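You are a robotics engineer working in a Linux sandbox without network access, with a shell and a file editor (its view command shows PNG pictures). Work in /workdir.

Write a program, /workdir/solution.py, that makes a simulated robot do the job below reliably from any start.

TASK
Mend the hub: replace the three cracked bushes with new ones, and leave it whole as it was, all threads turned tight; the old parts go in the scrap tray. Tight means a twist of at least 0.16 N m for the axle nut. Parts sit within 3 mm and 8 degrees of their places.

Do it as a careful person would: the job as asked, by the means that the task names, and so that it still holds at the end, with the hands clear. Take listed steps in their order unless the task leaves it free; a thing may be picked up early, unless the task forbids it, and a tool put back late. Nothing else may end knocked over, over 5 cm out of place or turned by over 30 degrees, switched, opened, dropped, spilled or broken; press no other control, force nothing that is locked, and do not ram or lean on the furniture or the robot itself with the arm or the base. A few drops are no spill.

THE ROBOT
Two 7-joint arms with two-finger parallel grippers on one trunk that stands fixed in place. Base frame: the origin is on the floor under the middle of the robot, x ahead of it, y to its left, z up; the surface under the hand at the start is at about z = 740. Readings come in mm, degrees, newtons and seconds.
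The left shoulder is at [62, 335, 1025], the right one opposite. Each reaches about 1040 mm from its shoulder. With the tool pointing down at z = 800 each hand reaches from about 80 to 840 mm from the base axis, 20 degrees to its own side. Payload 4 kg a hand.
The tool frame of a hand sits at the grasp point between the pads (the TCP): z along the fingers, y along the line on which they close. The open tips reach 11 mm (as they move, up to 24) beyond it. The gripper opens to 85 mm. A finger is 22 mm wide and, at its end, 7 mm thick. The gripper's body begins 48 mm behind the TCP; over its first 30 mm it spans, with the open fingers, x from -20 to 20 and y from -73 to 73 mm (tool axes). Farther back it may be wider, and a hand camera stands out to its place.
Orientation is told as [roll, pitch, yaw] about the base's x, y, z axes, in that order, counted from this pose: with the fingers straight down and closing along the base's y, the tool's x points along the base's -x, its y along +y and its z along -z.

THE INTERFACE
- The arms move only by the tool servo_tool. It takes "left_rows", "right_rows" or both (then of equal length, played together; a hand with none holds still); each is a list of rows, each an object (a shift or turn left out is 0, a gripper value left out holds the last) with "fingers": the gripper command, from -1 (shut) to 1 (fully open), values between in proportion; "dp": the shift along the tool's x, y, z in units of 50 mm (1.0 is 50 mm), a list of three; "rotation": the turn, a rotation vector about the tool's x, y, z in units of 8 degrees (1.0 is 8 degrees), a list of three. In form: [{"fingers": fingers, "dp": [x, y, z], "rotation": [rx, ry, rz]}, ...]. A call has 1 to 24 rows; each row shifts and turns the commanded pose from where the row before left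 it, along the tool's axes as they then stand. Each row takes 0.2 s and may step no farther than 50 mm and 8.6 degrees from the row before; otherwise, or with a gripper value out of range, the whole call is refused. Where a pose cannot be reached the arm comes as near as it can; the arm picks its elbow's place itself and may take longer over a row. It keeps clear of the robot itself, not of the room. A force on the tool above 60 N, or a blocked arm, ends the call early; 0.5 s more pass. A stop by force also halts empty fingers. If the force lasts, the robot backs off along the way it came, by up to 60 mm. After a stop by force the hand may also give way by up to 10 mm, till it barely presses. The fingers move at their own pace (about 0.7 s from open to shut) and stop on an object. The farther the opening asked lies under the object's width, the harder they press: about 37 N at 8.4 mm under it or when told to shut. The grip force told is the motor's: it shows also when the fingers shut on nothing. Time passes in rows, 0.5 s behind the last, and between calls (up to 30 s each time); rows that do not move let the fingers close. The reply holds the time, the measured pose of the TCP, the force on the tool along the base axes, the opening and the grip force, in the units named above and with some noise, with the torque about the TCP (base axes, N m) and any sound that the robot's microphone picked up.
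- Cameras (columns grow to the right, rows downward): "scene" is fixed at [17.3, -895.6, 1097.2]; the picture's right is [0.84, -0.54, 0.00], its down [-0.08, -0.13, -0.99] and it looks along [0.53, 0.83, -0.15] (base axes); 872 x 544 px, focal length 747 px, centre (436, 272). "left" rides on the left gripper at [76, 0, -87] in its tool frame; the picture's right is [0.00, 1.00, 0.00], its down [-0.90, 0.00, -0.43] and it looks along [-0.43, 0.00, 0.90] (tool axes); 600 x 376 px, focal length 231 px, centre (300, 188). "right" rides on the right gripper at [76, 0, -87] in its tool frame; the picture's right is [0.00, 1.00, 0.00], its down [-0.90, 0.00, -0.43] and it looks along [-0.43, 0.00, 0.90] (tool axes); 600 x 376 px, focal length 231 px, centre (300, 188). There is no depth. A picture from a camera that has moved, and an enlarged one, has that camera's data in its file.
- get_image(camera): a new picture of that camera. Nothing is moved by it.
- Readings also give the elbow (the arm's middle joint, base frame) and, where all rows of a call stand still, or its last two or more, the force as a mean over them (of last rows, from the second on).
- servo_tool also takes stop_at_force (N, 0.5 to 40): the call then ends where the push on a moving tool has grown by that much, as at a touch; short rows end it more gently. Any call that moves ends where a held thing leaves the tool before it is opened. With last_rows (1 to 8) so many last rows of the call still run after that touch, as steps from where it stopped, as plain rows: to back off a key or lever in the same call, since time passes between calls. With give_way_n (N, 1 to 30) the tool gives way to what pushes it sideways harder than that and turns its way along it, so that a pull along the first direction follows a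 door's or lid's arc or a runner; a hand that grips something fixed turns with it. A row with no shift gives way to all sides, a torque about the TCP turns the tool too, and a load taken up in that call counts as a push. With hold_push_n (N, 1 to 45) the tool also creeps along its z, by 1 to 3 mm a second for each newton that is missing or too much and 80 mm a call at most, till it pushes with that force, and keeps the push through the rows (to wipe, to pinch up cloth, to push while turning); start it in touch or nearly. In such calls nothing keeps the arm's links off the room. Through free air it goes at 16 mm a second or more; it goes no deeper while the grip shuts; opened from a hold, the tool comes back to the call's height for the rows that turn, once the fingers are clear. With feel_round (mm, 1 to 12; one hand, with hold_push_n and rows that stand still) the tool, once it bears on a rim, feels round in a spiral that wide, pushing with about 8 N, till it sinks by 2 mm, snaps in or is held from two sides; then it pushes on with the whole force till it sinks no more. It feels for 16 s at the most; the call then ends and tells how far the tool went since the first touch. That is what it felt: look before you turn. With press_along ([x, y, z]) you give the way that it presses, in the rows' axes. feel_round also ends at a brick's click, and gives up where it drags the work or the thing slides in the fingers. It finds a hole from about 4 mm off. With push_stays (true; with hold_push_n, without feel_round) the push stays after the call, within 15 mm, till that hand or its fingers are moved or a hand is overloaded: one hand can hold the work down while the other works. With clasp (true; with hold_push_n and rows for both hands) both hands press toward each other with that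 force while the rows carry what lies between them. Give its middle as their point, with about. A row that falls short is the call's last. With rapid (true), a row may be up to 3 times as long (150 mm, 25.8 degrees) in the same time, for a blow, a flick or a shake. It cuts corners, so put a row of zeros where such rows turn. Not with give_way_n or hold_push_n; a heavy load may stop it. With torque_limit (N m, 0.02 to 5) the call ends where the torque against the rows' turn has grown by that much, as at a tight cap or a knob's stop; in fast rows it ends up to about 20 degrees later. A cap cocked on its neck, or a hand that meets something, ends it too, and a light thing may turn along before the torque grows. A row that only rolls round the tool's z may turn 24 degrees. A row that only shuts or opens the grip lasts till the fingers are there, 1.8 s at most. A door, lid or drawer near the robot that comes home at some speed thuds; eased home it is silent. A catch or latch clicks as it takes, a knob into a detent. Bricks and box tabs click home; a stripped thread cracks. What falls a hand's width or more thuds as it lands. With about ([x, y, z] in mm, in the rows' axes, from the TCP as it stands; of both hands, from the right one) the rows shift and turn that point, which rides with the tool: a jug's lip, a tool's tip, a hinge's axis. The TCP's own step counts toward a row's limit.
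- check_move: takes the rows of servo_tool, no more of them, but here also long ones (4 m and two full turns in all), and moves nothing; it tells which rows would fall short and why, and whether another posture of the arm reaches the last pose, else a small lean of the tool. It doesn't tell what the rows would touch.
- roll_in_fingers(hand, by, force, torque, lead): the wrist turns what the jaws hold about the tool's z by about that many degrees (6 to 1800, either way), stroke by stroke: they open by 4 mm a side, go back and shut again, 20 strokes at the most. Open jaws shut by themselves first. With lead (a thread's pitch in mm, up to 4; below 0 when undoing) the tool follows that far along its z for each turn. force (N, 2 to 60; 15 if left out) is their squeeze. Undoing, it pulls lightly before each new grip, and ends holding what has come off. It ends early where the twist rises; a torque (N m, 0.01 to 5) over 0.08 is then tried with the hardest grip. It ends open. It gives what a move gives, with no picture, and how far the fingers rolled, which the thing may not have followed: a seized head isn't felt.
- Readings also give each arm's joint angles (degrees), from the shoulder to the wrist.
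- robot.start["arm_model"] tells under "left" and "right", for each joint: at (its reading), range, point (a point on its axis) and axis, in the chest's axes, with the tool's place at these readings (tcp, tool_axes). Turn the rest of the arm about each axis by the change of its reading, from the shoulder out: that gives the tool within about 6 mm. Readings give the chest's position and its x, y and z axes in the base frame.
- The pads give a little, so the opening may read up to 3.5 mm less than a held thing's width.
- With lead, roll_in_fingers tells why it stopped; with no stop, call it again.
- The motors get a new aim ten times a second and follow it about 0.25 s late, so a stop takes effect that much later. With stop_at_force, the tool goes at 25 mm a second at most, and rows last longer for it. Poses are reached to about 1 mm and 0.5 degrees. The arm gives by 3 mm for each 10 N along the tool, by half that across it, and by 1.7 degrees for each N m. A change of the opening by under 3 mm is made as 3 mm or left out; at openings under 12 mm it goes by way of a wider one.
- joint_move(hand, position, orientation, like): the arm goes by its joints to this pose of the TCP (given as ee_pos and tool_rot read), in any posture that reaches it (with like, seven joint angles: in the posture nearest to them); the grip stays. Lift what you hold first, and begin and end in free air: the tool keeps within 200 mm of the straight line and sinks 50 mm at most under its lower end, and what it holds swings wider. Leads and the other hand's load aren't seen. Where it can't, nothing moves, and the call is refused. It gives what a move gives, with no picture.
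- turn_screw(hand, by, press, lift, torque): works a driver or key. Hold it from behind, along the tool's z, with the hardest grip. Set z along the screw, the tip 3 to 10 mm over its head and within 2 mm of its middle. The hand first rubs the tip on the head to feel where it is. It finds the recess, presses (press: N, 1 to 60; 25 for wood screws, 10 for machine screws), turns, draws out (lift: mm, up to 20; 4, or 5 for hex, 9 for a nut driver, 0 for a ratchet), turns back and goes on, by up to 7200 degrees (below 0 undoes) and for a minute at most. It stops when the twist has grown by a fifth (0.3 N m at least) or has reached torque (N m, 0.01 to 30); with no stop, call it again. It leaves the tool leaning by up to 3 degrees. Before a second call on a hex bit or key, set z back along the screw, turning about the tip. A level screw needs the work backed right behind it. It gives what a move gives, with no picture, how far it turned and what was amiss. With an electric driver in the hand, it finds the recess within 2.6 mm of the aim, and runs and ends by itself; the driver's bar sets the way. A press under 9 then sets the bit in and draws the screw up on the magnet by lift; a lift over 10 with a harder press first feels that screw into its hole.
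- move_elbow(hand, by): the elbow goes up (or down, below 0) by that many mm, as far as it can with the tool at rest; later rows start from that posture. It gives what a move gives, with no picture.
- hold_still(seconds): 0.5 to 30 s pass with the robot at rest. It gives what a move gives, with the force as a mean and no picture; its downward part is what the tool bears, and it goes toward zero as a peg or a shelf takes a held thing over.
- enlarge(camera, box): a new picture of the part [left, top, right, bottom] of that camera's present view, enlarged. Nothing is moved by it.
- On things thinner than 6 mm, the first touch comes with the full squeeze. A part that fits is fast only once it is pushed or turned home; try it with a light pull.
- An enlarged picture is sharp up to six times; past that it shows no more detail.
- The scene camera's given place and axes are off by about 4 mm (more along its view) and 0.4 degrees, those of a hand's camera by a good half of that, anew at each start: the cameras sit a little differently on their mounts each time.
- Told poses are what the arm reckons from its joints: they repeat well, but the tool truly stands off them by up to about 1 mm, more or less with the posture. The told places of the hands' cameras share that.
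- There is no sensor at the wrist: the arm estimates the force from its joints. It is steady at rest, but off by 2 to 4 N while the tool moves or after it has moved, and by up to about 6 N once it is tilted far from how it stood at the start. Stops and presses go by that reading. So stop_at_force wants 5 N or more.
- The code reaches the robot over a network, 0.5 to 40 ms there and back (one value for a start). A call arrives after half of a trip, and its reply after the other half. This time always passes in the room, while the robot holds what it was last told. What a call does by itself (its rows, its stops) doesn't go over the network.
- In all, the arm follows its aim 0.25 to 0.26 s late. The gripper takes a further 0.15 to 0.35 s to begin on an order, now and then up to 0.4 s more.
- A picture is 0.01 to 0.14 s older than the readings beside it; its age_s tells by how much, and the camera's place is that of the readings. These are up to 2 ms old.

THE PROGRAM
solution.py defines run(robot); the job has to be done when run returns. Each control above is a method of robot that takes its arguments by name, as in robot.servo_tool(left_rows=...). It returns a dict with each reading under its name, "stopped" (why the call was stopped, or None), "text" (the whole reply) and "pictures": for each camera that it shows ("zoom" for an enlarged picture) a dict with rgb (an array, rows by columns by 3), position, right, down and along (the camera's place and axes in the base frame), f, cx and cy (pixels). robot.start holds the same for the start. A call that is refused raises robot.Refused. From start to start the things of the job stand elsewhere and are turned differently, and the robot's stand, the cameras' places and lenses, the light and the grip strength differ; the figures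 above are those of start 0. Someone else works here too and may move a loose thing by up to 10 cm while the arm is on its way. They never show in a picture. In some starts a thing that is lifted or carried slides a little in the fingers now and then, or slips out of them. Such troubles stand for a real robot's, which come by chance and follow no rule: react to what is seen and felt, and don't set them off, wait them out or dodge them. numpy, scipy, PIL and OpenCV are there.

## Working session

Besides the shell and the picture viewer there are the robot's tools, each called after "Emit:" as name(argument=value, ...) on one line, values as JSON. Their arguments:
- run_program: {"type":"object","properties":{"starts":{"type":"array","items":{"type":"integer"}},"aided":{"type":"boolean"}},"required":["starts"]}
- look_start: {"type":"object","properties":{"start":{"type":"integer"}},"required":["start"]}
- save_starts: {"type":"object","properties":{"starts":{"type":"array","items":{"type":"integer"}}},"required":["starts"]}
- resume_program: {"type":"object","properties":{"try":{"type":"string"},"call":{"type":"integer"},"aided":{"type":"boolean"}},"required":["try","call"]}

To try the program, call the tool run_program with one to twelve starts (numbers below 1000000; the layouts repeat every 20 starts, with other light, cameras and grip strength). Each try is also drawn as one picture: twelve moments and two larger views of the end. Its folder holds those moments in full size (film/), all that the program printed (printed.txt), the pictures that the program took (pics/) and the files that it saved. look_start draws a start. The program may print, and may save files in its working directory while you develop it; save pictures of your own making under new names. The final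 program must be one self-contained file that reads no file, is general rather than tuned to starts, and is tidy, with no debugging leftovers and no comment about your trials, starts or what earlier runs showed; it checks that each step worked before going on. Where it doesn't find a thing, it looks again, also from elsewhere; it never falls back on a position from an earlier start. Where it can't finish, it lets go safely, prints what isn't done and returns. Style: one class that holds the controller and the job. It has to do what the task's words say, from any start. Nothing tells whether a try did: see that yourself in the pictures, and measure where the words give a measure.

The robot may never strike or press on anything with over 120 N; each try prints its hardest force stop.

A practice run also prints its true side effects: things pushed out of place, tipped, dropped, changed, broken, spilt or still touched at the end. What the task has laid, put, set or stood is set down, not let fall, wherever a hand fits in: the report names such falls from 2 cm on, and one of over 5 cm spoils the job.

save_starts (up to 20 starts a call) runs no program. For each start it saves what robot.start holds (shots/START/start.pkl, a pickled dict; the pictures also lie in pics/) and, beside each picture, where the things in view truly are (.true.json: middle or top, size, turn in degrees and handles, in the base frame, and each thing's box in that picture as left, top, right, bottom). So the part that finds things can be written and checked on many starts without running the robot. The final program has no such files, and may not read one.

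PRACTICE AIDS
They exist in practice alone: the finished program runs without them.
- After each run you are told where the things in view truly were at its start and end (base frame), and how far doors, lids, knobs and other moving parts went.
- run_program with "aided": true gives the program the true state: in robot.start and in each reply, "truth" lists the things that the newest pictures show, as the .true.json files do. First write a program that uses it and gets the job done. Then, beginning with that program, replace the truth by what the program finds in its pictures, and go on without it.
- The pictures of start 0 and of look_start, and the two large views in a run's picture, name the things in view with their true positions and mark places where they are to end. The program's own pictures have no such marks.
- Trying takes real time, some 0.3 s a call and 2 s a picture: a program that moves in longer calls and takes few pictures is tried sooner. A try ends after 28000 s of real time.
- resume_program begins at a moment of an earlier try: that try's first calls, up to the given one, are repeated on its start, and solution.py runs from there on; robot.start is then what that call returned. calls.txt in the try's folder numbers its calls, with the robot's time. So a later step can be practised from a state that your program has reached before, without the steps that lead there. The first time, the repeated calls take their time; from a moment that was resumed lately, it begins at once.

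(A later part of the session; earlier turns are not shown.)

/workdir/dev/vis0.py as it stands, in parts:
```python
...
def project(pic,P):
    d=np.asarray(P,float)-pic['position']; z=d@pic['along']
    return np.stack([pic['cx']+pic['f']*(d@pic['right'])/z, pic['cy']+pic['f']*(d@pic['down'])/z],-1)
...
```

View /workdir/v/a.png

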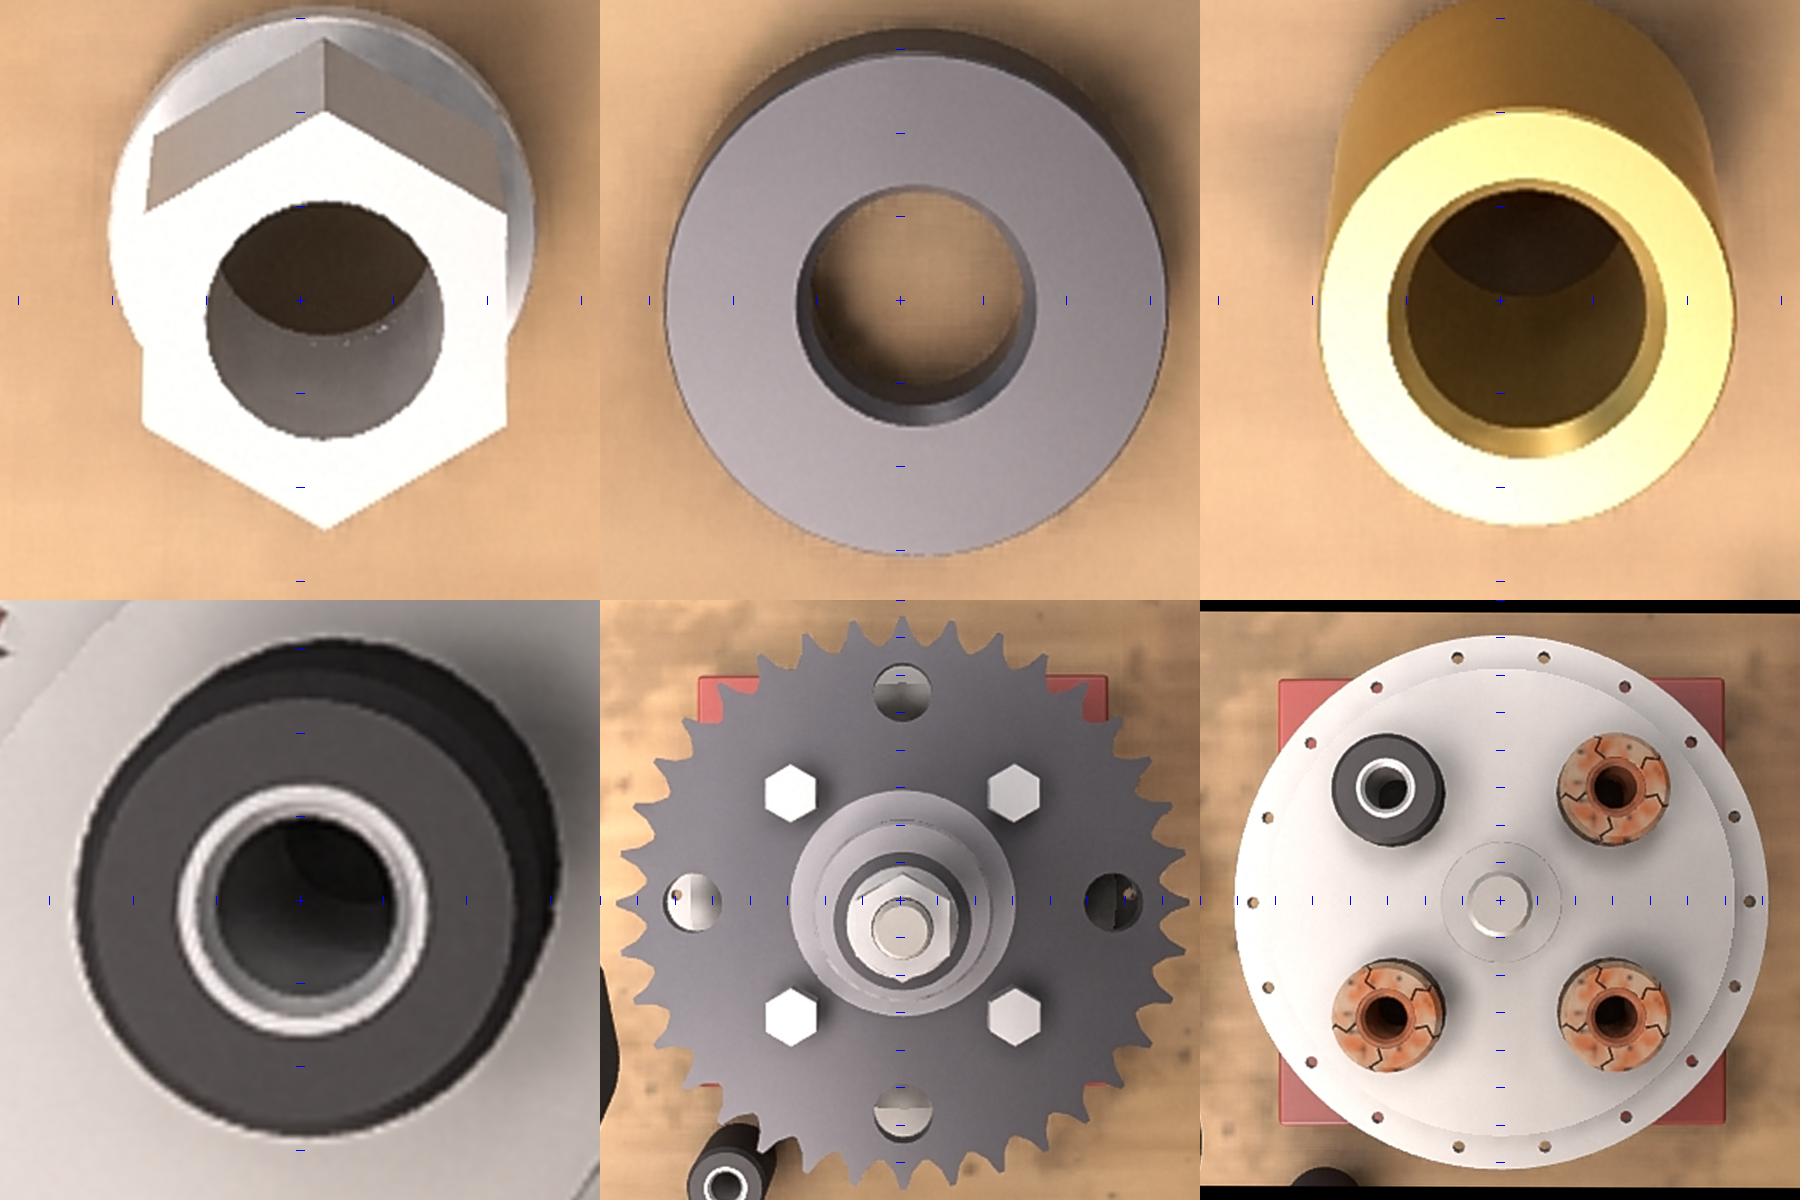

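Emit:
save_starts(starts=[20,21,22,23,24,25,26,27,28,29,30,31,32,33,34,35,36,37,38,39])

```text
shots/20: start.pkl, pics/000_scene.true.json, pics/000_right.true.json, pics/000_left.true.json
shots/21: start.pkl, pics/000_scene.true.json, pics/000_right.true.json, pics/000_left.true.json
shots/22: start.pkl, pics/000_scene.true.json, pics/000_right.true.json, pics/000_left.true.json
shots/23: start.pkl, pics/000_scene.true.json, pics/000_right.true.json, pics/000_left.true.json
shots/24: start.pkl, pics/000_scene.true.json, pics/000_right.true.json, pics/000_left.true.json
shots/25: start.pkl, pics/000_scene.true.json, pics/000_right.true.json, pics/000_left.true.json
shots/26: start.pkl, pics/000_scene.true.json, pics/000_right.true.json, pics/000_left.true.json
shots/27: start.pkl, pics/000_scene.true.json, pics/000_right.true.json, pics/000_left.true.json
shots/28: start.pkl, pics/000_scene.true.json, pics/000_right.true.json, pics/000_left.true.json
shots/29: start.pkl, pics/000_scene.true.json, pics/000_right.true.json, pics/000_left.true.json
shots/30: start.pkl, pics/000_scene.true.json, pics/000_right.true.json, pics/000_left.true.json
shots/31: start.pkl, pics/000_scene.true.json, pics/000_right.true.json, pics/000_left.true.json
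shots/32: start.pkl, pics/000_scene.true.json, pics/000_right.true.json, pics/000_left.true.json
shots/33: start.pkl, pics/000_scene.true.json, pics/000_right.true.json, pics/000_left.true.json
shots/34: start.pkl, pics/000_scene.true.json, pics/000_right.true.json, pics/000_left.true.json
shots/35: start.pkl, pics/000_scene.true.json, pics/000_right.true.json, pics/000_left.true.json
shots/36: start.pkl, pics/000_scene.true.json, pics/000_right.true.json, pics/000_left.true.json
shots/37: start.pkl, pics/000_scene.true.json, pics/000_right.true.json, pics/000_left.true.json
shots/38: start.pkl, pics/000_scene.true.json, pics/000_right.true.json, pics/000_left.true.json
shots/39: start.pkl, pics/000_scene.true.json, pics/000_right.true.json, pics/000_left.true.json
```

```bash
cd /workdir; cat > dev/eng.py <<'EOF'
from collections import namedtuple
import cv2
import numpy as np
from scipy.optimize import minimize
from scipy.spatial.transform import Rotation

X, Y, Z = np.eye(3)
Shape = namedtuple("Shape", "name radius height edges walls symmetry")


def turned(axis, degrees):
    return Rotation.from_rotvec(np.multiply(axis, degrees), degrees=True).as_matrix()


def edge_rows(points, tangents, top, side):
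    """Edge samples: point, tangent and the normals of the two faces that meet there."""
    outward = np.cross(tangents, Z)
    flat = np.broadcast_to(Z * top, points.shape)
    return np.stack([points, tangents, flat if top else outward, outward if side else flat], 1)


def ring(radius, z, top=1, side=False, at=(0, 0), count=None):
    count = count or int(np.clip(3 * radius, 16, 64))
    angle = (np.arange(count) + 0.5) * 2 * np.pi / count
    out = np.outer(np.cos(angle), X) + np.outer(np.sin(angle), Y)
    return edge_rows(radius * out + (*at, z), np.cross(Z, out), top, side)


def polygon(corners, z, top=1, side=False, count=5):
    a = np.array([(*c, z) for c in corners], float)
    d = np.roll(a, -1, 0) - a
    share = (np.arange(count) + 1.0) / (count + 1)
    points = (a[:, None] + share[:, None] * d[:, None]).reshape(-1, 3)
    tangents = np.repeat(d / np.linalg.norm(d, axis=1)[:, None], count, 0)
    return edge_rows(points, tangents, top, side)


def around(radii, count, phase=0.0):
    """Points at equal angles round the origin, at the radii taken in turn."""
    angle = np.radians(phase + np.arange(count) * 360 / count)
    return np.resize(radii, count)[:, None] * np.c_[np.cos(angle), np.sin(angle)]


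def rectangle(dx, dy):
    return [(dx, dy), (-dx, dy), (-dx, -dy), (dx, -dy)]


def both_ends(*rings):
    return [ring(radius, end * z, end, side) for radius, z, side in rings for end in (1, -1)]


def shape(name, radius, height, edges, walls=(), symmetry=0):
    return Shape(name, radius, height, np.concatenate(edges).astype(np.float32), walls, symmetry)


BUSH = shape("bush", 14, 26, both_ends((14, 11.6, True), (12.6, 13, False), (7.5, 13, False), (5.4, 12, False)), [(14, -11, 11)])
COLLAR = shape("collar", 11, 16, both_ends((11, 7.8, True), (7.4, 8, False), (6.4, 7, False)), [(11, -7, 7)])
WASHER = shape("washer", 15, 4, both_ends((15, 1.8, True), (7.2, 2, False)))
NUT = shape("nut", 12, 11.5, [polygon(around(10.97, 6), 5.75, side=True), ring(6.3, 5.75), ring(6.3, -5.75, -1),
                              ring(12, -5.5, -1, True)], symmetry=60)
CARRIER = shape("carrier", 74, 48, [ring(21, 24), ring(22, 23, side=True), ring(29.5, 3), ring(22, 4.5, 0, True),
                                    *[ring(7.5, 2.5, at=at) for at in around(55, 4)],
                                    *[ring(6.9, 8, at=at) for at in around(41, 4, 45)],
                                    polygon(around((75, 67), 72), 2.5, count=1)], symmetry=90)
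TRAY = shape("tray", 82, 30, [polygon(rectangle(65, 50), 15, count=12), polygon(rectangle(62, 47), 15, count=12)], symmetry=180)
BOARD = shape("board", 322, 12, [polygon(rectangle(160, 280), 6, count=30)], symmetry=180)


def project(picture, points):
    d = np.asarray(points, float) - picture["position"]
    depth = np.maximum(d @ picture["along"], 1.0)
    return np.stack([picture["cx"] + picture["f"] * (d @ picture["right"]) / depth,
                     picture["cy"] + picture["f"] * (d @ picture["down"]) / depth], -1)


def edge_field(picture, blur):
    """Thin edges with their doubled direction, spread over `blur` pixels."""
    fields = picture.setdefault("fields", {})
    if not fields:
        light = cv2.GaussianBlur(np.log(picture["rgb"].astype(np.float32) + 25), (0, 0), 0.9)
        dx, dy = (cv2.Sobel(light, -1, *order) / 8 for order in ((1, 0), (0, 1)))
        thin = cv2.Canny(*((d * 1e4).astype(np.int16) for d in (dx, dy)), 60, 100, L2gradient=True) > 0
        doubled = ((dx + 1j * dy) ** 2).mean(2)
        doubled *= thin / (np.abs(doubled) + 0.012 ** 2)
        fields[0] = np.dstack([doubled.real, doubled.imag]).astype(np.float32)
    if blur not in fields:
        fields[blur] = cv2.GaussianBlur(fields[0], (0, 0), blur) * (2.5 * blur)
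    return fields[blur]


def match(picture, part, places, turns, blur):
    """How well the part's visible edges lie on the picture's edges, 0 to 1, for each of many poses."""
    camera = np.array([picture[k] for k in ("right", "down", "along")], np.float32)
    turns = (camera @ np.reshape(turns, (-1, 3, 3))).astype(np.float32)
    places = ((np.reshape(places, (-1, 3)) - picture["position"]) @ camera.T).astype(np.float32)[:, None]
    points, tangents, *normals = (part.edges[:, k] @ turns.transpose(0, 2, 1) for k in range(4))
    points = points + places
    tangents = np.broadcast_to(tangents, points.shape)
    seen = np.minimum(*((n * points).sum(2) for n in normals)) < -0.1 * points[..., 2]
    axis = turns[:, None, :, 2]
    for radius, low, high in part.walls:
        across = np.cross(axis, places)
        across *= radius / (np.linalg.norm(across, axis=2, keepdims=True) + 1e-6)
        line = places + axis * np.linspace(low, high, 7, dtype=np.float32)[:, None]
        wall = np.concatenate([line + across, line - across], 1)
        points = np.concatenate([points, wall], 1)
        tangents = np.concatenate([tangents, np.broadcast_to(axis, wall.shape)], 1)
        seen = np.concatenate([seen, np.ones(wall.shape[:2], bool)], 1)
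    u, v = (points[..., k] / np.maximum(points[..., 2], 1) for k in (0, 1))
    du, dv = tangents[..., 0] - u * tangents[..., 2], tangents[..., 1] - v * tangents[..., 2]
    field = cv2.remap(edge_field(picture, blur), u * picture["f"] + (picture["cx"] - 0.5),
                      v * picture["f"] + (picture["cy"] - 0.5), cv2.INTER_LINEAR)
    agreement = (field[..., 0] * (dv * dv - du * du) - field[..., 1] * 2 * du * dv) / (du * du + dv * dv + 1e-6)
    return (np.tanh(agreement) * seen).sum(1) / seen.sum(1) / np.tanh(1)


def fit(picture, part, place, turn, shifts=(), turns=()):
    """The best pose near the given one; shifts (mm) and turns (degrees) are vectors as long as the search is wide."""
    place = np.asarray(place, float)
    moves = np.array([(*s, 0, 0, 0) for s in shifts] + [(0, 0, 0, *np.radians(t)) for t in turns], float)
    ray = place - picture["position"]
    scale = picture["f"] / (ray @ picture["along"])
    sideways = np.linalg.norm(np.cross(moves[:, :3], ray), axis=1) / np.linalg.norm(ray)
    swelling = np.linalg.norm(moves[:, :3], axis=1) / np.linalg.norm(ray) + np.linalg.norm(moves[:, 3:], axis=1)
    pixels = scale * (sideways + part.radius * swelling)

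    def poses(q):
        move = np.reshape(q / pixels, (-1, len(moves))) @ moves
        return place + move[:, :3], Rotation.from_rotvec(move[:, 3:]).as_matrix() @ turn

    blur = 1.5
    while np.prod(2 * np.ceil(pixels / (1.5 * blur)) + 1) > 6000:
        blur *= 1.5
    axes = [np.linspace(-p, p, 2 * int(np.ceil(p / (1.5 * blur))) + 1) for p in pixels]
    grid = np.stack(np.meshgrid(*axes), -1).reshape(-1, len(moves))
    q = grid[np.argmax(match(picture, part, *poses(grid), blur))]
    while True:
        simplex = q + blur * np.vstack([np.zeros(len(q)), np.eye(len(q))])
        best = minimize(lambda q: -match(picture, part, *poses(q), blur)[0], q, method="Nelder-Mead",
                        options={"initial_simplex": simplex, "xatol": 0.05 * blur, "fatol": 1e-3})
        q = best.x
        if blur <= 1.5:
            return poses(q)[0][0], poses(q)[1][0], -best.fun
        blur = max(1.5, blur / 2.25)
EOF
cat > dev/dbg.py <<'EOF'
import json, numpy as np, cv2
from PIL import Image
def load(path):
    p={k:(np.array(v,float) if isinstance(v,list) else v) for k,v in json.load(open(path[:-4]+'.json')).items()}
    p['rgb']=np.array(Image.open(path).convert('RGB')); return p
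def proj(pic,P):
    d=np.asarray(P,float)-pic['position']; z=d@pic['along']
    return np.stack([pic['cx']+pic['f']*(d@pic['right'])/z, pic['cy']+pic['f']*(d@pic['down'])/z],-1)
def overlay(pic,part,place,turn,im=None,col=(0,255,0),text=None):
    im=pic['rgb'].copy() if im is None else im
    P=part.edges[:,0]@turn.T+place; v=P-pic['position']
    seen=np.minimum(((part.edges[:,2]@turn.T)*v).sum(1),((part.edges[:,3]@turn.T)*v).sum(1))<-0.1*(v@pic['along'])
    for u in proj(pic,P[seen]):
        if abs(u).max()<5000: cv2.circle(im,(int((u[0]-.5)*16),int((u[1]-.5)*16)),16,col,-1,cv2.LINE_AA,4)
    if text: cv2.putText(im,text,(4,16),0,0.55,(255,255,0),2)
    return im
def sheet(ims,cols=3,w=600,out='/workdir/v/a.png'):
    h=int(w*376/600)
    W=Image.new('RGB',(w*min(cols,len(ims)),h*((len(ims)+cols-1)//cols)))
    for k,im in enumerate(ims): W.paste(Image.fromarray(im).resize((w,h),Image.LANCZOS),(k%cols*w,k//cols*h))
    W.save(out)
def yaw(R): return np.degrees(np.arctan2(R[1,0],R[0,0]))
def tilt(R): return np.degrees(np.arccos(np.clip(R[2,2],-1,1)))
EOF
cat > dev/t1.py <<'EOF'
from eng import *; from dbg import *; import time
R='/workdir/runs/'; I=np.eye(3)
items=[('005_start0/pics/087_zoom.png',NUT,(323,-285,757.75)),('005_start0/pics/111_zoom.png',WASHER,(324,-345,754)),('005_start0/pics/128_zoom.png',COLLAR,(322.4,-404,760)),
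('005_start0/pics/157_zoom.png',BUSH,(424,-224,825)),('002_start0/pics/011_zoom.png',CARRIER,(453,-195,844)),('002_start0/pics/003_zoom.png',NUT,(453,-195,893.75)),
('002_start0/pics/004_zoom.png',CARRIER,(453,-195,844)),('002_start0/pics/007_zoom.png',CARRIER,(453,-195,844)),('005_start0/pics/157_zoom.png',BUSH,(482,-166,825))]
ims=[]
for f,part,c in items:
    p=load(R+f); t=time.time()
    a,A,s=fit(p,part,c,I,[8*X,8*Y],[Z*part.symmetry/2] if part.symmetry else [])
    ray=a-p['position']; ray/=np.linalg.norm(ray)
    b,B,s2=fit(p,part,a,A,[X,Y,4*ray],[Z*2] if part.symmetry else [])
    print(part.name,np.round(a-c,2),round(yaw(A),1),round(s,2),'| 3d',np.round(b-c,2),round(s2,2),round(time.time()-t,2))
    ims.append(overlay(p,part,b,B))
sheet(ims)
EOF
cd dev; python3 t1.py
```

```text
nut [1.07 1.36 0.  ] 0.0 0.92 | 3d [-0.18  1.33  2.57] 0.97 0.08
washer [0.28 0.99 0.  ] 0.0 0.99 | 3d [-0.35  0.99  1.4 ] 1.02 0.04
collar [0.95 1.43 0.  ] 0.0 0.98 | 3d [0.21 1.41 1.53] 1.02 0.05
bush [0.53 0.27 0.  ] 0.0 0.95 | 3d [0.09 0.56 1.97] 0.95 0.03
carrier [0.88 0.81 0.  ] 0.1 0.78 | 3d [0.51 0.8  3.75] 0.91 0.13
nut [1.6  1.77 0.  ] 0.2 0.85 | 3d [0.26 1.71 2.73] 0.91 0.06
carrier [0.98 1.26 0.  ] 0.3 0.72 | 3d [-0.41  1.36  4.52] 0.82 0.16
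carrier [2.37 1.21 0.  ] -0.0 0.49 | 3d [-2.85  1.05  3.42] 0.67 0.17
bush [1.08 1.08 0.  ] 0.0 0.71 | 3d [-0.63  0.62  3.26] 0.73 0.03
```

View /workdir/v/a.png

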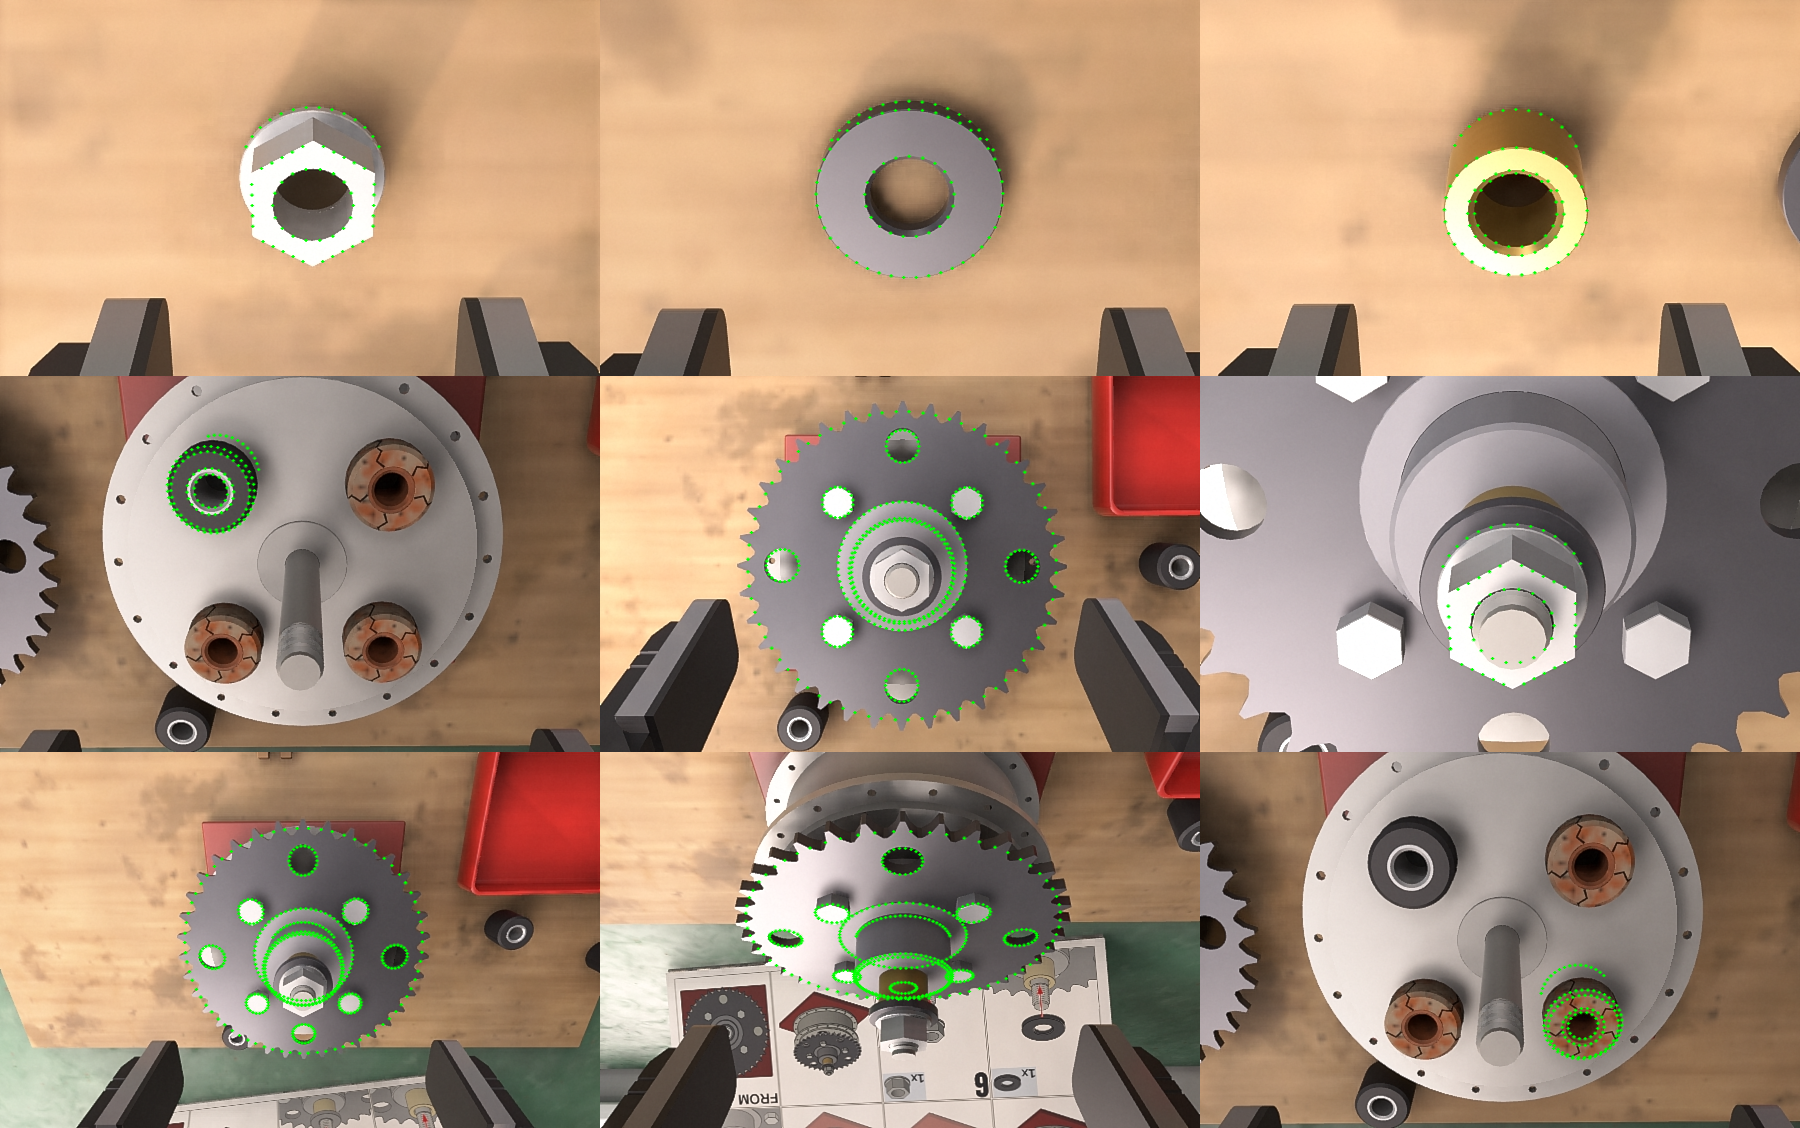

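```bash
cd /workdir && ls && cat dev/eng.py && cat dev/base.py && cat dev/dbg.py
```

```text
dev
pics
runs
shots
solution.py
start0
v
from collections import namedtuple
import cv2
import numpy as np
from scipy.optimize import minimize
from scipy.spatial.transform import Rotation

X, Y, Z = np.eye(3)
Shape = namedtuple("Shape", "name radius height edges walls symmetry")


def turned(axis, degrees):
    return Rotation.from_rotvec(np.multiply(axis, degrees), degrees=True).as_matrix()


def edge_rows(points, tangents, top, side):
    """Edge samples: point, tangent and the normals of the two faces that meet there."""
    outward = np.cross(tangents, Z)
    flat = np.broadcast_to(Z * top, points.shape)
    return np.stack([points, tangents, flat if top else outward, outward if side else flat], 1)


def ring(radius, z, top=1, side=False, at=(0, 0), count=None):
    count = count or int(np.clip(3 * radius, 16, 64))
    angle = (np.arange(count) + 0.5) * 2 * np.pi / count
    out = np.outer(np.cos(angle), X) + np.outer(np.sin(angle), Y)
    return edge_rows(radius * out + (*at, z), np.cross(Z, out), top, side)


def polygon(corners, z, top=1, side=False, count=5):
    a = np.array([(*c, z) for c in corners], float)
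    d = np.roll(a, -1, 0) - a
    share = (np.arange(count) + 1.0) / (count + 1)
    points = (a[:, None] + share[:, None] * d[:, None]).reshape(-1, 3)
    tangents = np.repeat(d / np.linalg.norm(d, axis=1)[:, None], count, 0)
    return edge_rows(points, tangents, top, side)


def around(radii, count, phase=0.0):
    """Points at equal angles round the origin, at the radii taken in turn."""
    angle = np.radians(phase + np.arange(count) * 360 / count)
    return np.resize(radii, count)[:, None] * np.c_[np.cos(angle), np.sin(angle)]


def rectangle(dx, dy):
    return [(dx, dy), (-dx, dy), (-dx, -dy), (dx, -dy)]


def both_ends(*rings):
    return [ring(radius, end * z, end, side) for radius, z, side in rings for end in (1, -1)]


def shape(name, radius, height, edges, walls=(), symmetry=0):
    return Shape(name, radius, height, np.concatenate(edges).astype(np.float32), walls, symmetry)


BUSH = shape("bush", 14, 26, both_ends((14, 11.6, True), (12.6, 13, False), (7.5, 13, False), (5.4, 12, False)), [(14, -11, 11)])
COLLAR = shape("collar", 11, 16, both_ends((11, 7.8, True), (7.4, 8, False), (6.4, 7, False)), [(11, -7, 7)])
WASHER = shape("washer", 15, 4, both_ends((15, 1.8, True), (7.2, 2, False)))
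NUT = shape("nut", 12, 11.5, [polygon(around(10.97, 6), 5.75, side=True), ring(6.3, 5.75), ring(6.3, -5.75, -1),
                              ring(12, -5.5, -1, True)], symmetry=60)
CARRIER = shape("carrier", 74, 48, [ring(21, 24), ring(22, 23, side=True), ring(29.5, 3), ring(22, 4.5, 0, True),
                                    *[ring(7.5, 2.5, at=at) for at in around(55, 4)],
                                    *[ring(6.9, 8, at=at) for at in around(41, 4, 45)],
                                    polygon(around((75, 67), 72), 2.5, count=1)], symmetry=90)
TRAY = shape("tray", 82, 30, [polygon(rectangle(65, 50), 15, count=12), polygon(rectangle(62, 47), 15, count=12)], symmetry=180)
BOARD = shape("board", 322, 12, [polygon(rectangle(160, 280), 6, count=30)], symmetry=180)


def project(picture, points):
    d = np.asarray(points, float) - picture["position"]
    depth = np.maximum(d @ picture["along"], 1.0)
    return np.stack([picture["cx"] + picture["f"] * (d @ picture["right"]) / depth,
                     picture["cy"] + picture["f"] * (d @ picture["down"]) / depth], -1)


def edge_field(picture, blur):
    """Thin edges with their doubled direction, spread over `blur` pixels."""
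    fields = picture.setdefault("fields", {})
    if not fields:
        light = cv2.GaussianBlur(np.log(picture["rgb"].astype(np.float32) + 25), (0, 0), 0.9)
        dx, dy = (cv2.Sobel(light, -1, *order) / 8 for order in ((1, 0), (0, 1)))
        thin = cv2.Canny(*((d * 1e4).astype(np.int16) for d in (dx, dy)), 60, 100, L2gradient=True) > 0
        doubled = ((dx + 1j * dy) ** 2).mean(2)
        doubled *= thin / (np.abs(doubled) + 0.012 ** 2)
        fields[0] = np.dstack([doubled.real, doubled.imag]).astype(np.float32)
    if blur not in fields:
        fields[blur] = cv2.GaussianBlur(fields[0], (0, 0), blur) * (2.5 * blur)
    return fields[blur]


def match(picture, part, places, turns, blur):
    """How well the part's visible edges lie on the picture's edges, 0 to 1, for each of many poses."""
    camera = np.array([picture[k] for k in ("right", "down", "along")], np.float32)
    turns = (camera @ np.reshape(turns, (-1, 3, 3))).astype(np.float32)
    places = ((np.reshape(places, (-1, 3)) - picture["position"]) @ camera.T).astype(np.float32)[:, None]
    points, tangents, *normals = (part.edges[:, k] @ turns.transpose(0, 2, 1) for k in range(4))
    points = points + places
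    tangents = np.broadcast_to(tangents, points.shape)
    seen = np.minimum(*((n * points).sum(2) for n in normals)) < -0.1 * points[..., 2]
    axis = turns[:, None, :, 2]
    for radius, low, high in part.walls:
        across = np.cross(axis, places)
        across *= radius / (np.linalg.norm(across, axis=2, keepdims=True) + 1e-6)
        line = places + axis * np.linspace(low, high, 7, dtype=np.float32)[:, None]
        wall = np.concatenate([line + across, line - across], 1)
        points = np.concatenate([points, wall], 1)
        tangents = np.concatenate([tangents, np.broadcast_to(axis, wall.shape)], 1)
        seen = np.concatenate([seen, np.ones(wall.shape[:2], bool)], 1)
    u, v = (points[..., k] / np.maximum(points[..., 2], 1) for k in (0, 1))
    du, dv = tangents[..., 0] - u * tangents[..., 2], tangents[..., 1] - v * tangents[..., 2]
    field = cv2.remap(edge_field(picture, blur), u * picture["f"] + (picture["cx"] - 0.5),
                      v * picture["f"] + (picture["cy"] - 0.5), cv2.INTER_LINEAR)
    agreement = (field[..., 0] * (dv * dv - du * du) - field[..., 1] * 2 * du * dv) / (du * du + dv * dv + 1e-6)
    return (np.tanh(agreement) * seen).sum(1) / seen.sum(1) / np.tanh(1)


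def fit(picture, part, place, turn, shifts=(), turns=()):
    """The best pose near the given one; shifts (mm) and turns (degrees) are vectors as long as the search is wide."""
    place = np.asarray(place, float)
    moves = np.array([(*s, 0, 0, 0) for s in shifts] + [(0, 0, 0, *np.radians(t)) for t in turns], float)
    ray = place - picture["position"]
    scale = picture["f"] / (ray @ picture["along"])
    sideways = np.linalg.norm(np.cross(moves[:, :3], ray), axis=1) / np.linalg.norm(ray)
    swelling = np.linalg.norm(moves[:, :3], axis=1) / np.linalg.norm(ray) + np.linalg.norm(moves[:, 3:], axis=1)
    pixels = scale * (sideways + part.radius * swelling)

    def poses(q):
        move = np.reshape(q / pixels, (-1, len(moves))) @ moves
        return place + move[:, :3], Rotation.from_rotvec(move[:, 3:]).as_matrix() @ turn

    blur = 1.5
    while np.prod(2 * np.ceil(pixels / (1.5 * blur)) + 1) > 6000:
        blur *= 1.5
    axes = [np.linspace(-p, p, 2 * int(np.ceil(p / (1.5 * blur))) + 1) for p in pixels]
    grid = np.stack(np.meshgrid(*axes), -1).reshape(-1, len(moves))
    q = grid[np.argmax(match(picture, part, *poses(grid), blur))]
    while True:
        simplex = q + blur * np.vstack([np.zeros(len(q)), np.eye(len(q))])
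        best = minimize(lambda q: -match(picture, part, *poses(q), blur)[0], q, method="Nelder-Mead",
                        options={"initial_simplex": simplex, "xatol": 0.05 * blur, "fatol": 1e-3})
        q = best.x
        if blur <= 1.5:
            return poses(q)[0][0], poses(q)[1][0], -best.fun
        blur = max(1.5, blur / 2.25)
import numpy as np, cv2, time, os, pickle
from scipy.spatial.transform import Rotation as Rot
R0 = np.diag([-1.0, 1.0, -1.0])
def rot(roll=0, pitch=0, yaw=0):
    return Rot.from_euler('xyz', [roll, pitch, yaw], degrees=True).as_matrix() @ R0
class B:
    def __init__(s, robot):
        s.r = robot; s.last = robot.start; s.truth = {}
        s.cmd={h:s.pose(h) for h in ('left','right')}
    def pose(s, h):
        return np.array(s.last[h+'_ee_pos'], float), rot(*s.last[h+'_tool_rot'])
    def note(s, rep):
        s.last = rep
        return rep
    def rows(s, h, p, R, step=40, astep=8, fingers=None, start=None):
        p0, Ra = start or s.pose(h)
        p = np.array(p, float)
        rv = Rot.from_matrix(Ra.T @ R).as_rotvec(degrees=True)
        n = int(max(1, np.ceil(np.linalg.norm(p-p0)/step), np.ceil(np.linalg.norm(rv)/astep)))
        out = []
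        for i in range(n):
            Ri = Ra @ Rot.from_rotvec(rv*i/n, degrees=True).as_matrix()
            row = {'dp': list(Ri.T @ (p-p0)/n/50), 'rotation': list(rv/n/8)}
            if fingers is not None: row['fingers'] = fingers
            out.append(row)
        return out
    def move(s, h, p, R, step=40, fingers=None, **kw):
        rows = s.rows(h, p, R, step, fingers=fingers, start=s.cmd[h])
        for i in range(0, len(rows), 24):
            rep = s.note(s.r.servo_tool(**{h+'_rows': rows[i:i+24]}, **kw))
            if rep['stopped']: break
        q, Q = s.pose(h)
        short=[k+':'+str(v) for k,v in rep.items() if 'reach' in k or 'short' in k]
        if short: print('SHORT',short)
        s.cmd[h] = (q, Q) if rep['stopped'] or short else (np.array(p,float), R)
        print('move', h, np.round(p,1), 'err', np.round(q-p,1), np.round(Rot.from_matrix(Q@R.T).as_rotvec(degrees=True),1), 'F', rep[h+'_force'], 'w', rep[h+'_width'], 'J',np.round(rep[h+'_joint angles']).astype(int), (rep['stopped'] or '')[:90])
        return rep
    def grip(s, h, mm):
        f = max(-1, min(1, mm/42.5-1))
        rep = s.note(s.r.servo_tool(**{h+'_rows': [{'fingers': f}]}))
        print('grip', h, mm, 'w', rep[h+'_width'], 'ff', rep[h+'_finger_force'], 'F', rep[h+'_force'], 't', rep['t'], (rep['stopped'] or '')[:90])
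        return rep
    def pic(s, cam):
        rep = s.r.get_image(camera=cam)
        s.lastpic = rep
        return rep['pictures'][cam]
    def zoom(s, cam, box):
        rep = s.r.enlarge(camera=cam, box=[int(b) for b in box])
        s.lastpic = rep
        return rep['pictures']['zoom']
def project(pic, P):
    d = np.asarray(P, float) - pic['position']
    z = d @ pic['along']
    return np.stack([pic['cx'] + pic['f']*(d@pic['right'])/z, pic['cy'] + pic['f']*(d@pic['down'])/z], -1)
def things(rep):
    t = rep['truth']
    return t['things'] if isinstance(t, dict) else t
def show(rep, *names):
    for t in things(rep):
        if any(n in t['name'] for n in names):
            print('   T', t['name'], t.get('centre'), 'yaw', t.get('yaw'), 'tilt', t.get('tilt'), t.get('foot_top_z'))
def brief(rep, h):
    keep=[l for l in rep['text'].split('\n') if not l.startswith(('left' if h=='right' else 'right','chest',h+'_elbow',h+'_joint',h+' joints'))]
    print('   ', ' | '.join(keep).replace(h+'_',''))
def shot(b, cam, P, half=60):
    p = b.pic(cam); u = project(p, P)
    hw = half*1.6
    x0=np.clip(u[0]-hw,0,2*p['cx']-2*hw); y0=np.clip(u[1]-half,0,2*p['cy']-2*half)
    return b.zoom(cam, [x0,y0,x0+2*hw,y0+2*half])
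def ext(w): return float(np.interp(w,[0,17,28,44,60,85],[24,24.2,23.6,22,19,11]))
def put(b,h,xy,z,R,opening,cam=True):
    b.move(h,[xy[0],xy[1],b.cmd[h][0][2]],R)
    b.move(h,[xy[0],xy[1],z+8],R)
    rep=b.move(h,[xy[0],xy[1],z-4],R,step=1.5,stop_at_force=5)
    b.grip(h,opening)
    b.move(h,[xy[0],xy[1],z+50],R)
def take(b,h,xy,ztip,w,R,high=960):
    b.move(h,[*b.cmd[h][0][:2],high],b.cmd[h][1])
    b.move(h,[xy[0],xy[1],high],R,fingers=(w+14)/42.5-1)
    b.move(h,[xy[0],xy[1],ztip+ext(w)+15],R)
    b.move(h,[xy[0],xy[1],ztip+ext(w)],R,step=5,stop_at_force=8)
    b.grip(h,0)
    b.note(b.r.hold_still(seconds=0.5))
def settle(b,h,p,R,tol=0.25,n=4):
    p=np.array(p,float)
    for k in range(n):
        q,Q=b.pose(h)
        e=p-q; rv=Rot.from_matrix(R@Q.T).as_rotvec(degrees=True)
        if np.abs(e[:2]).max()<tol and np.abs(rv).max()<0.35: break
        c,C=b.cmd[h]
        b.move(h,c+e,Rot.from_rotvec(rv,degrees=True).as_matrix()@C)
        print('      settle left',np.round(b.pose(h)[0]-p,1))
def dz(b,h,d,**kw):
    c,C=b.cmd[h]
    return b.move(h,c+[0,0,d],C,**kw)
def jm(b,h,p,yaw):
    sg=1 if h=='right' else -1
    az=np.degrees(np.arctan2(p[1]+330*sg,p[0]-60))
    j7=(180+sg*(yaw-az)+180)%360-180
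    rep=b.note(b.r.joint_move(hand=h,position=[float(x) for x in p],orientation=[0,0,float(yaw)],like=[float(x) for x in [az*sg,25,0,90,0,65,j7]]))
    b.cmd[h]=(np.array(p,float),rot(0,0,yaw))
    print('jm',h,p,yaw,'->',rep[h+'_ee_pos'],rep[h+'_tool_rot'],rep[h+'_joint angles'],rep['t'],rep['stopped'])
def over(b,h,xy,R,high=960,**kw):
    b.move(h,[*b.cmd[h][0][:2],high],b.cmd[h][1])
    b.move(h,[xy[0],xy[1],high],R,**kw)
def find(b,name,near):
    b.pic('scene'); ts=things(b.lastpic); b.pic('right'); ts=ts+things(b.lastpic)
    ts=[t for t in ts if name in t['name']]
    t=min(ts,key=lambda t:np.linalg.norm(np.array(t['centre'])-near))
    print('   T',t['name'],t['centre'],t['yaw'],t['tilt'])
    return np.array(t['centre'])
import json, numpy as np, cv2
from PIL import Image
def load(path):
    p={k:(np.array(v,float) if isinstance(v,list) else v) for k,v in json.load(open(path[:-4]+'.json')).items()}
    p['rgb']=np.array(Image.open(path).convert('RGB')); return p
def proj(pic,P):
    d=np.asarray(P,float)-pic['position']; z=d@pic['along']
    return np.stack([pic['cx']+pic['f']*(d@pic['right'])/z, pic['cy']+pic['f']*(d@pic['down'])/z],-1)
def overlay(pic,part,place,turn,im=None,col=(0,255,0),text=None):
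    im=pic['rgb'].copy() if im is None else im
    P=part.edges[:,0]@turn.T+place; v=P-pic['position']
    seen=np.minimum(((part.edges[:,2]@turn.T)*v).sum(1),((part.edges[:,3]@turn.T)*v).sum(1))<-0.1*(v@pic['along'])
    for u in proj(pic,P[seen]):
        if abs(u).max()<5000: cv2.circle(im,(int((u[0]-.5)*16),int((u[1]-.5)*16)),16,col,-1,cv2.LINE_AA,4)
    if text: cv2.putText(im,text,(4,16),0,0.55,(255,255,0),2)
    return im
def sheet(ims,cols=3,w=600,out='/workdir/v/a.png'):
    h=int(w*376/600)
    W=Image.new('RGB',(w*min(cols,len(ims)),h*((len(ims)+cols-1)//cols)))
    for k,im in enumerate(ims): W.paste(Image.fromarray(im).resize((w,h),Image.LANCZOS),(k%cols*w,k//cols*h))
    W.save(out)
def yaw(R): return np.degrees(np.arctan2(R[1,0],R[0,0]))
def tilt(R): return np.degrees(np.arccos(np.clip(R[2,2],-1,1)))
```

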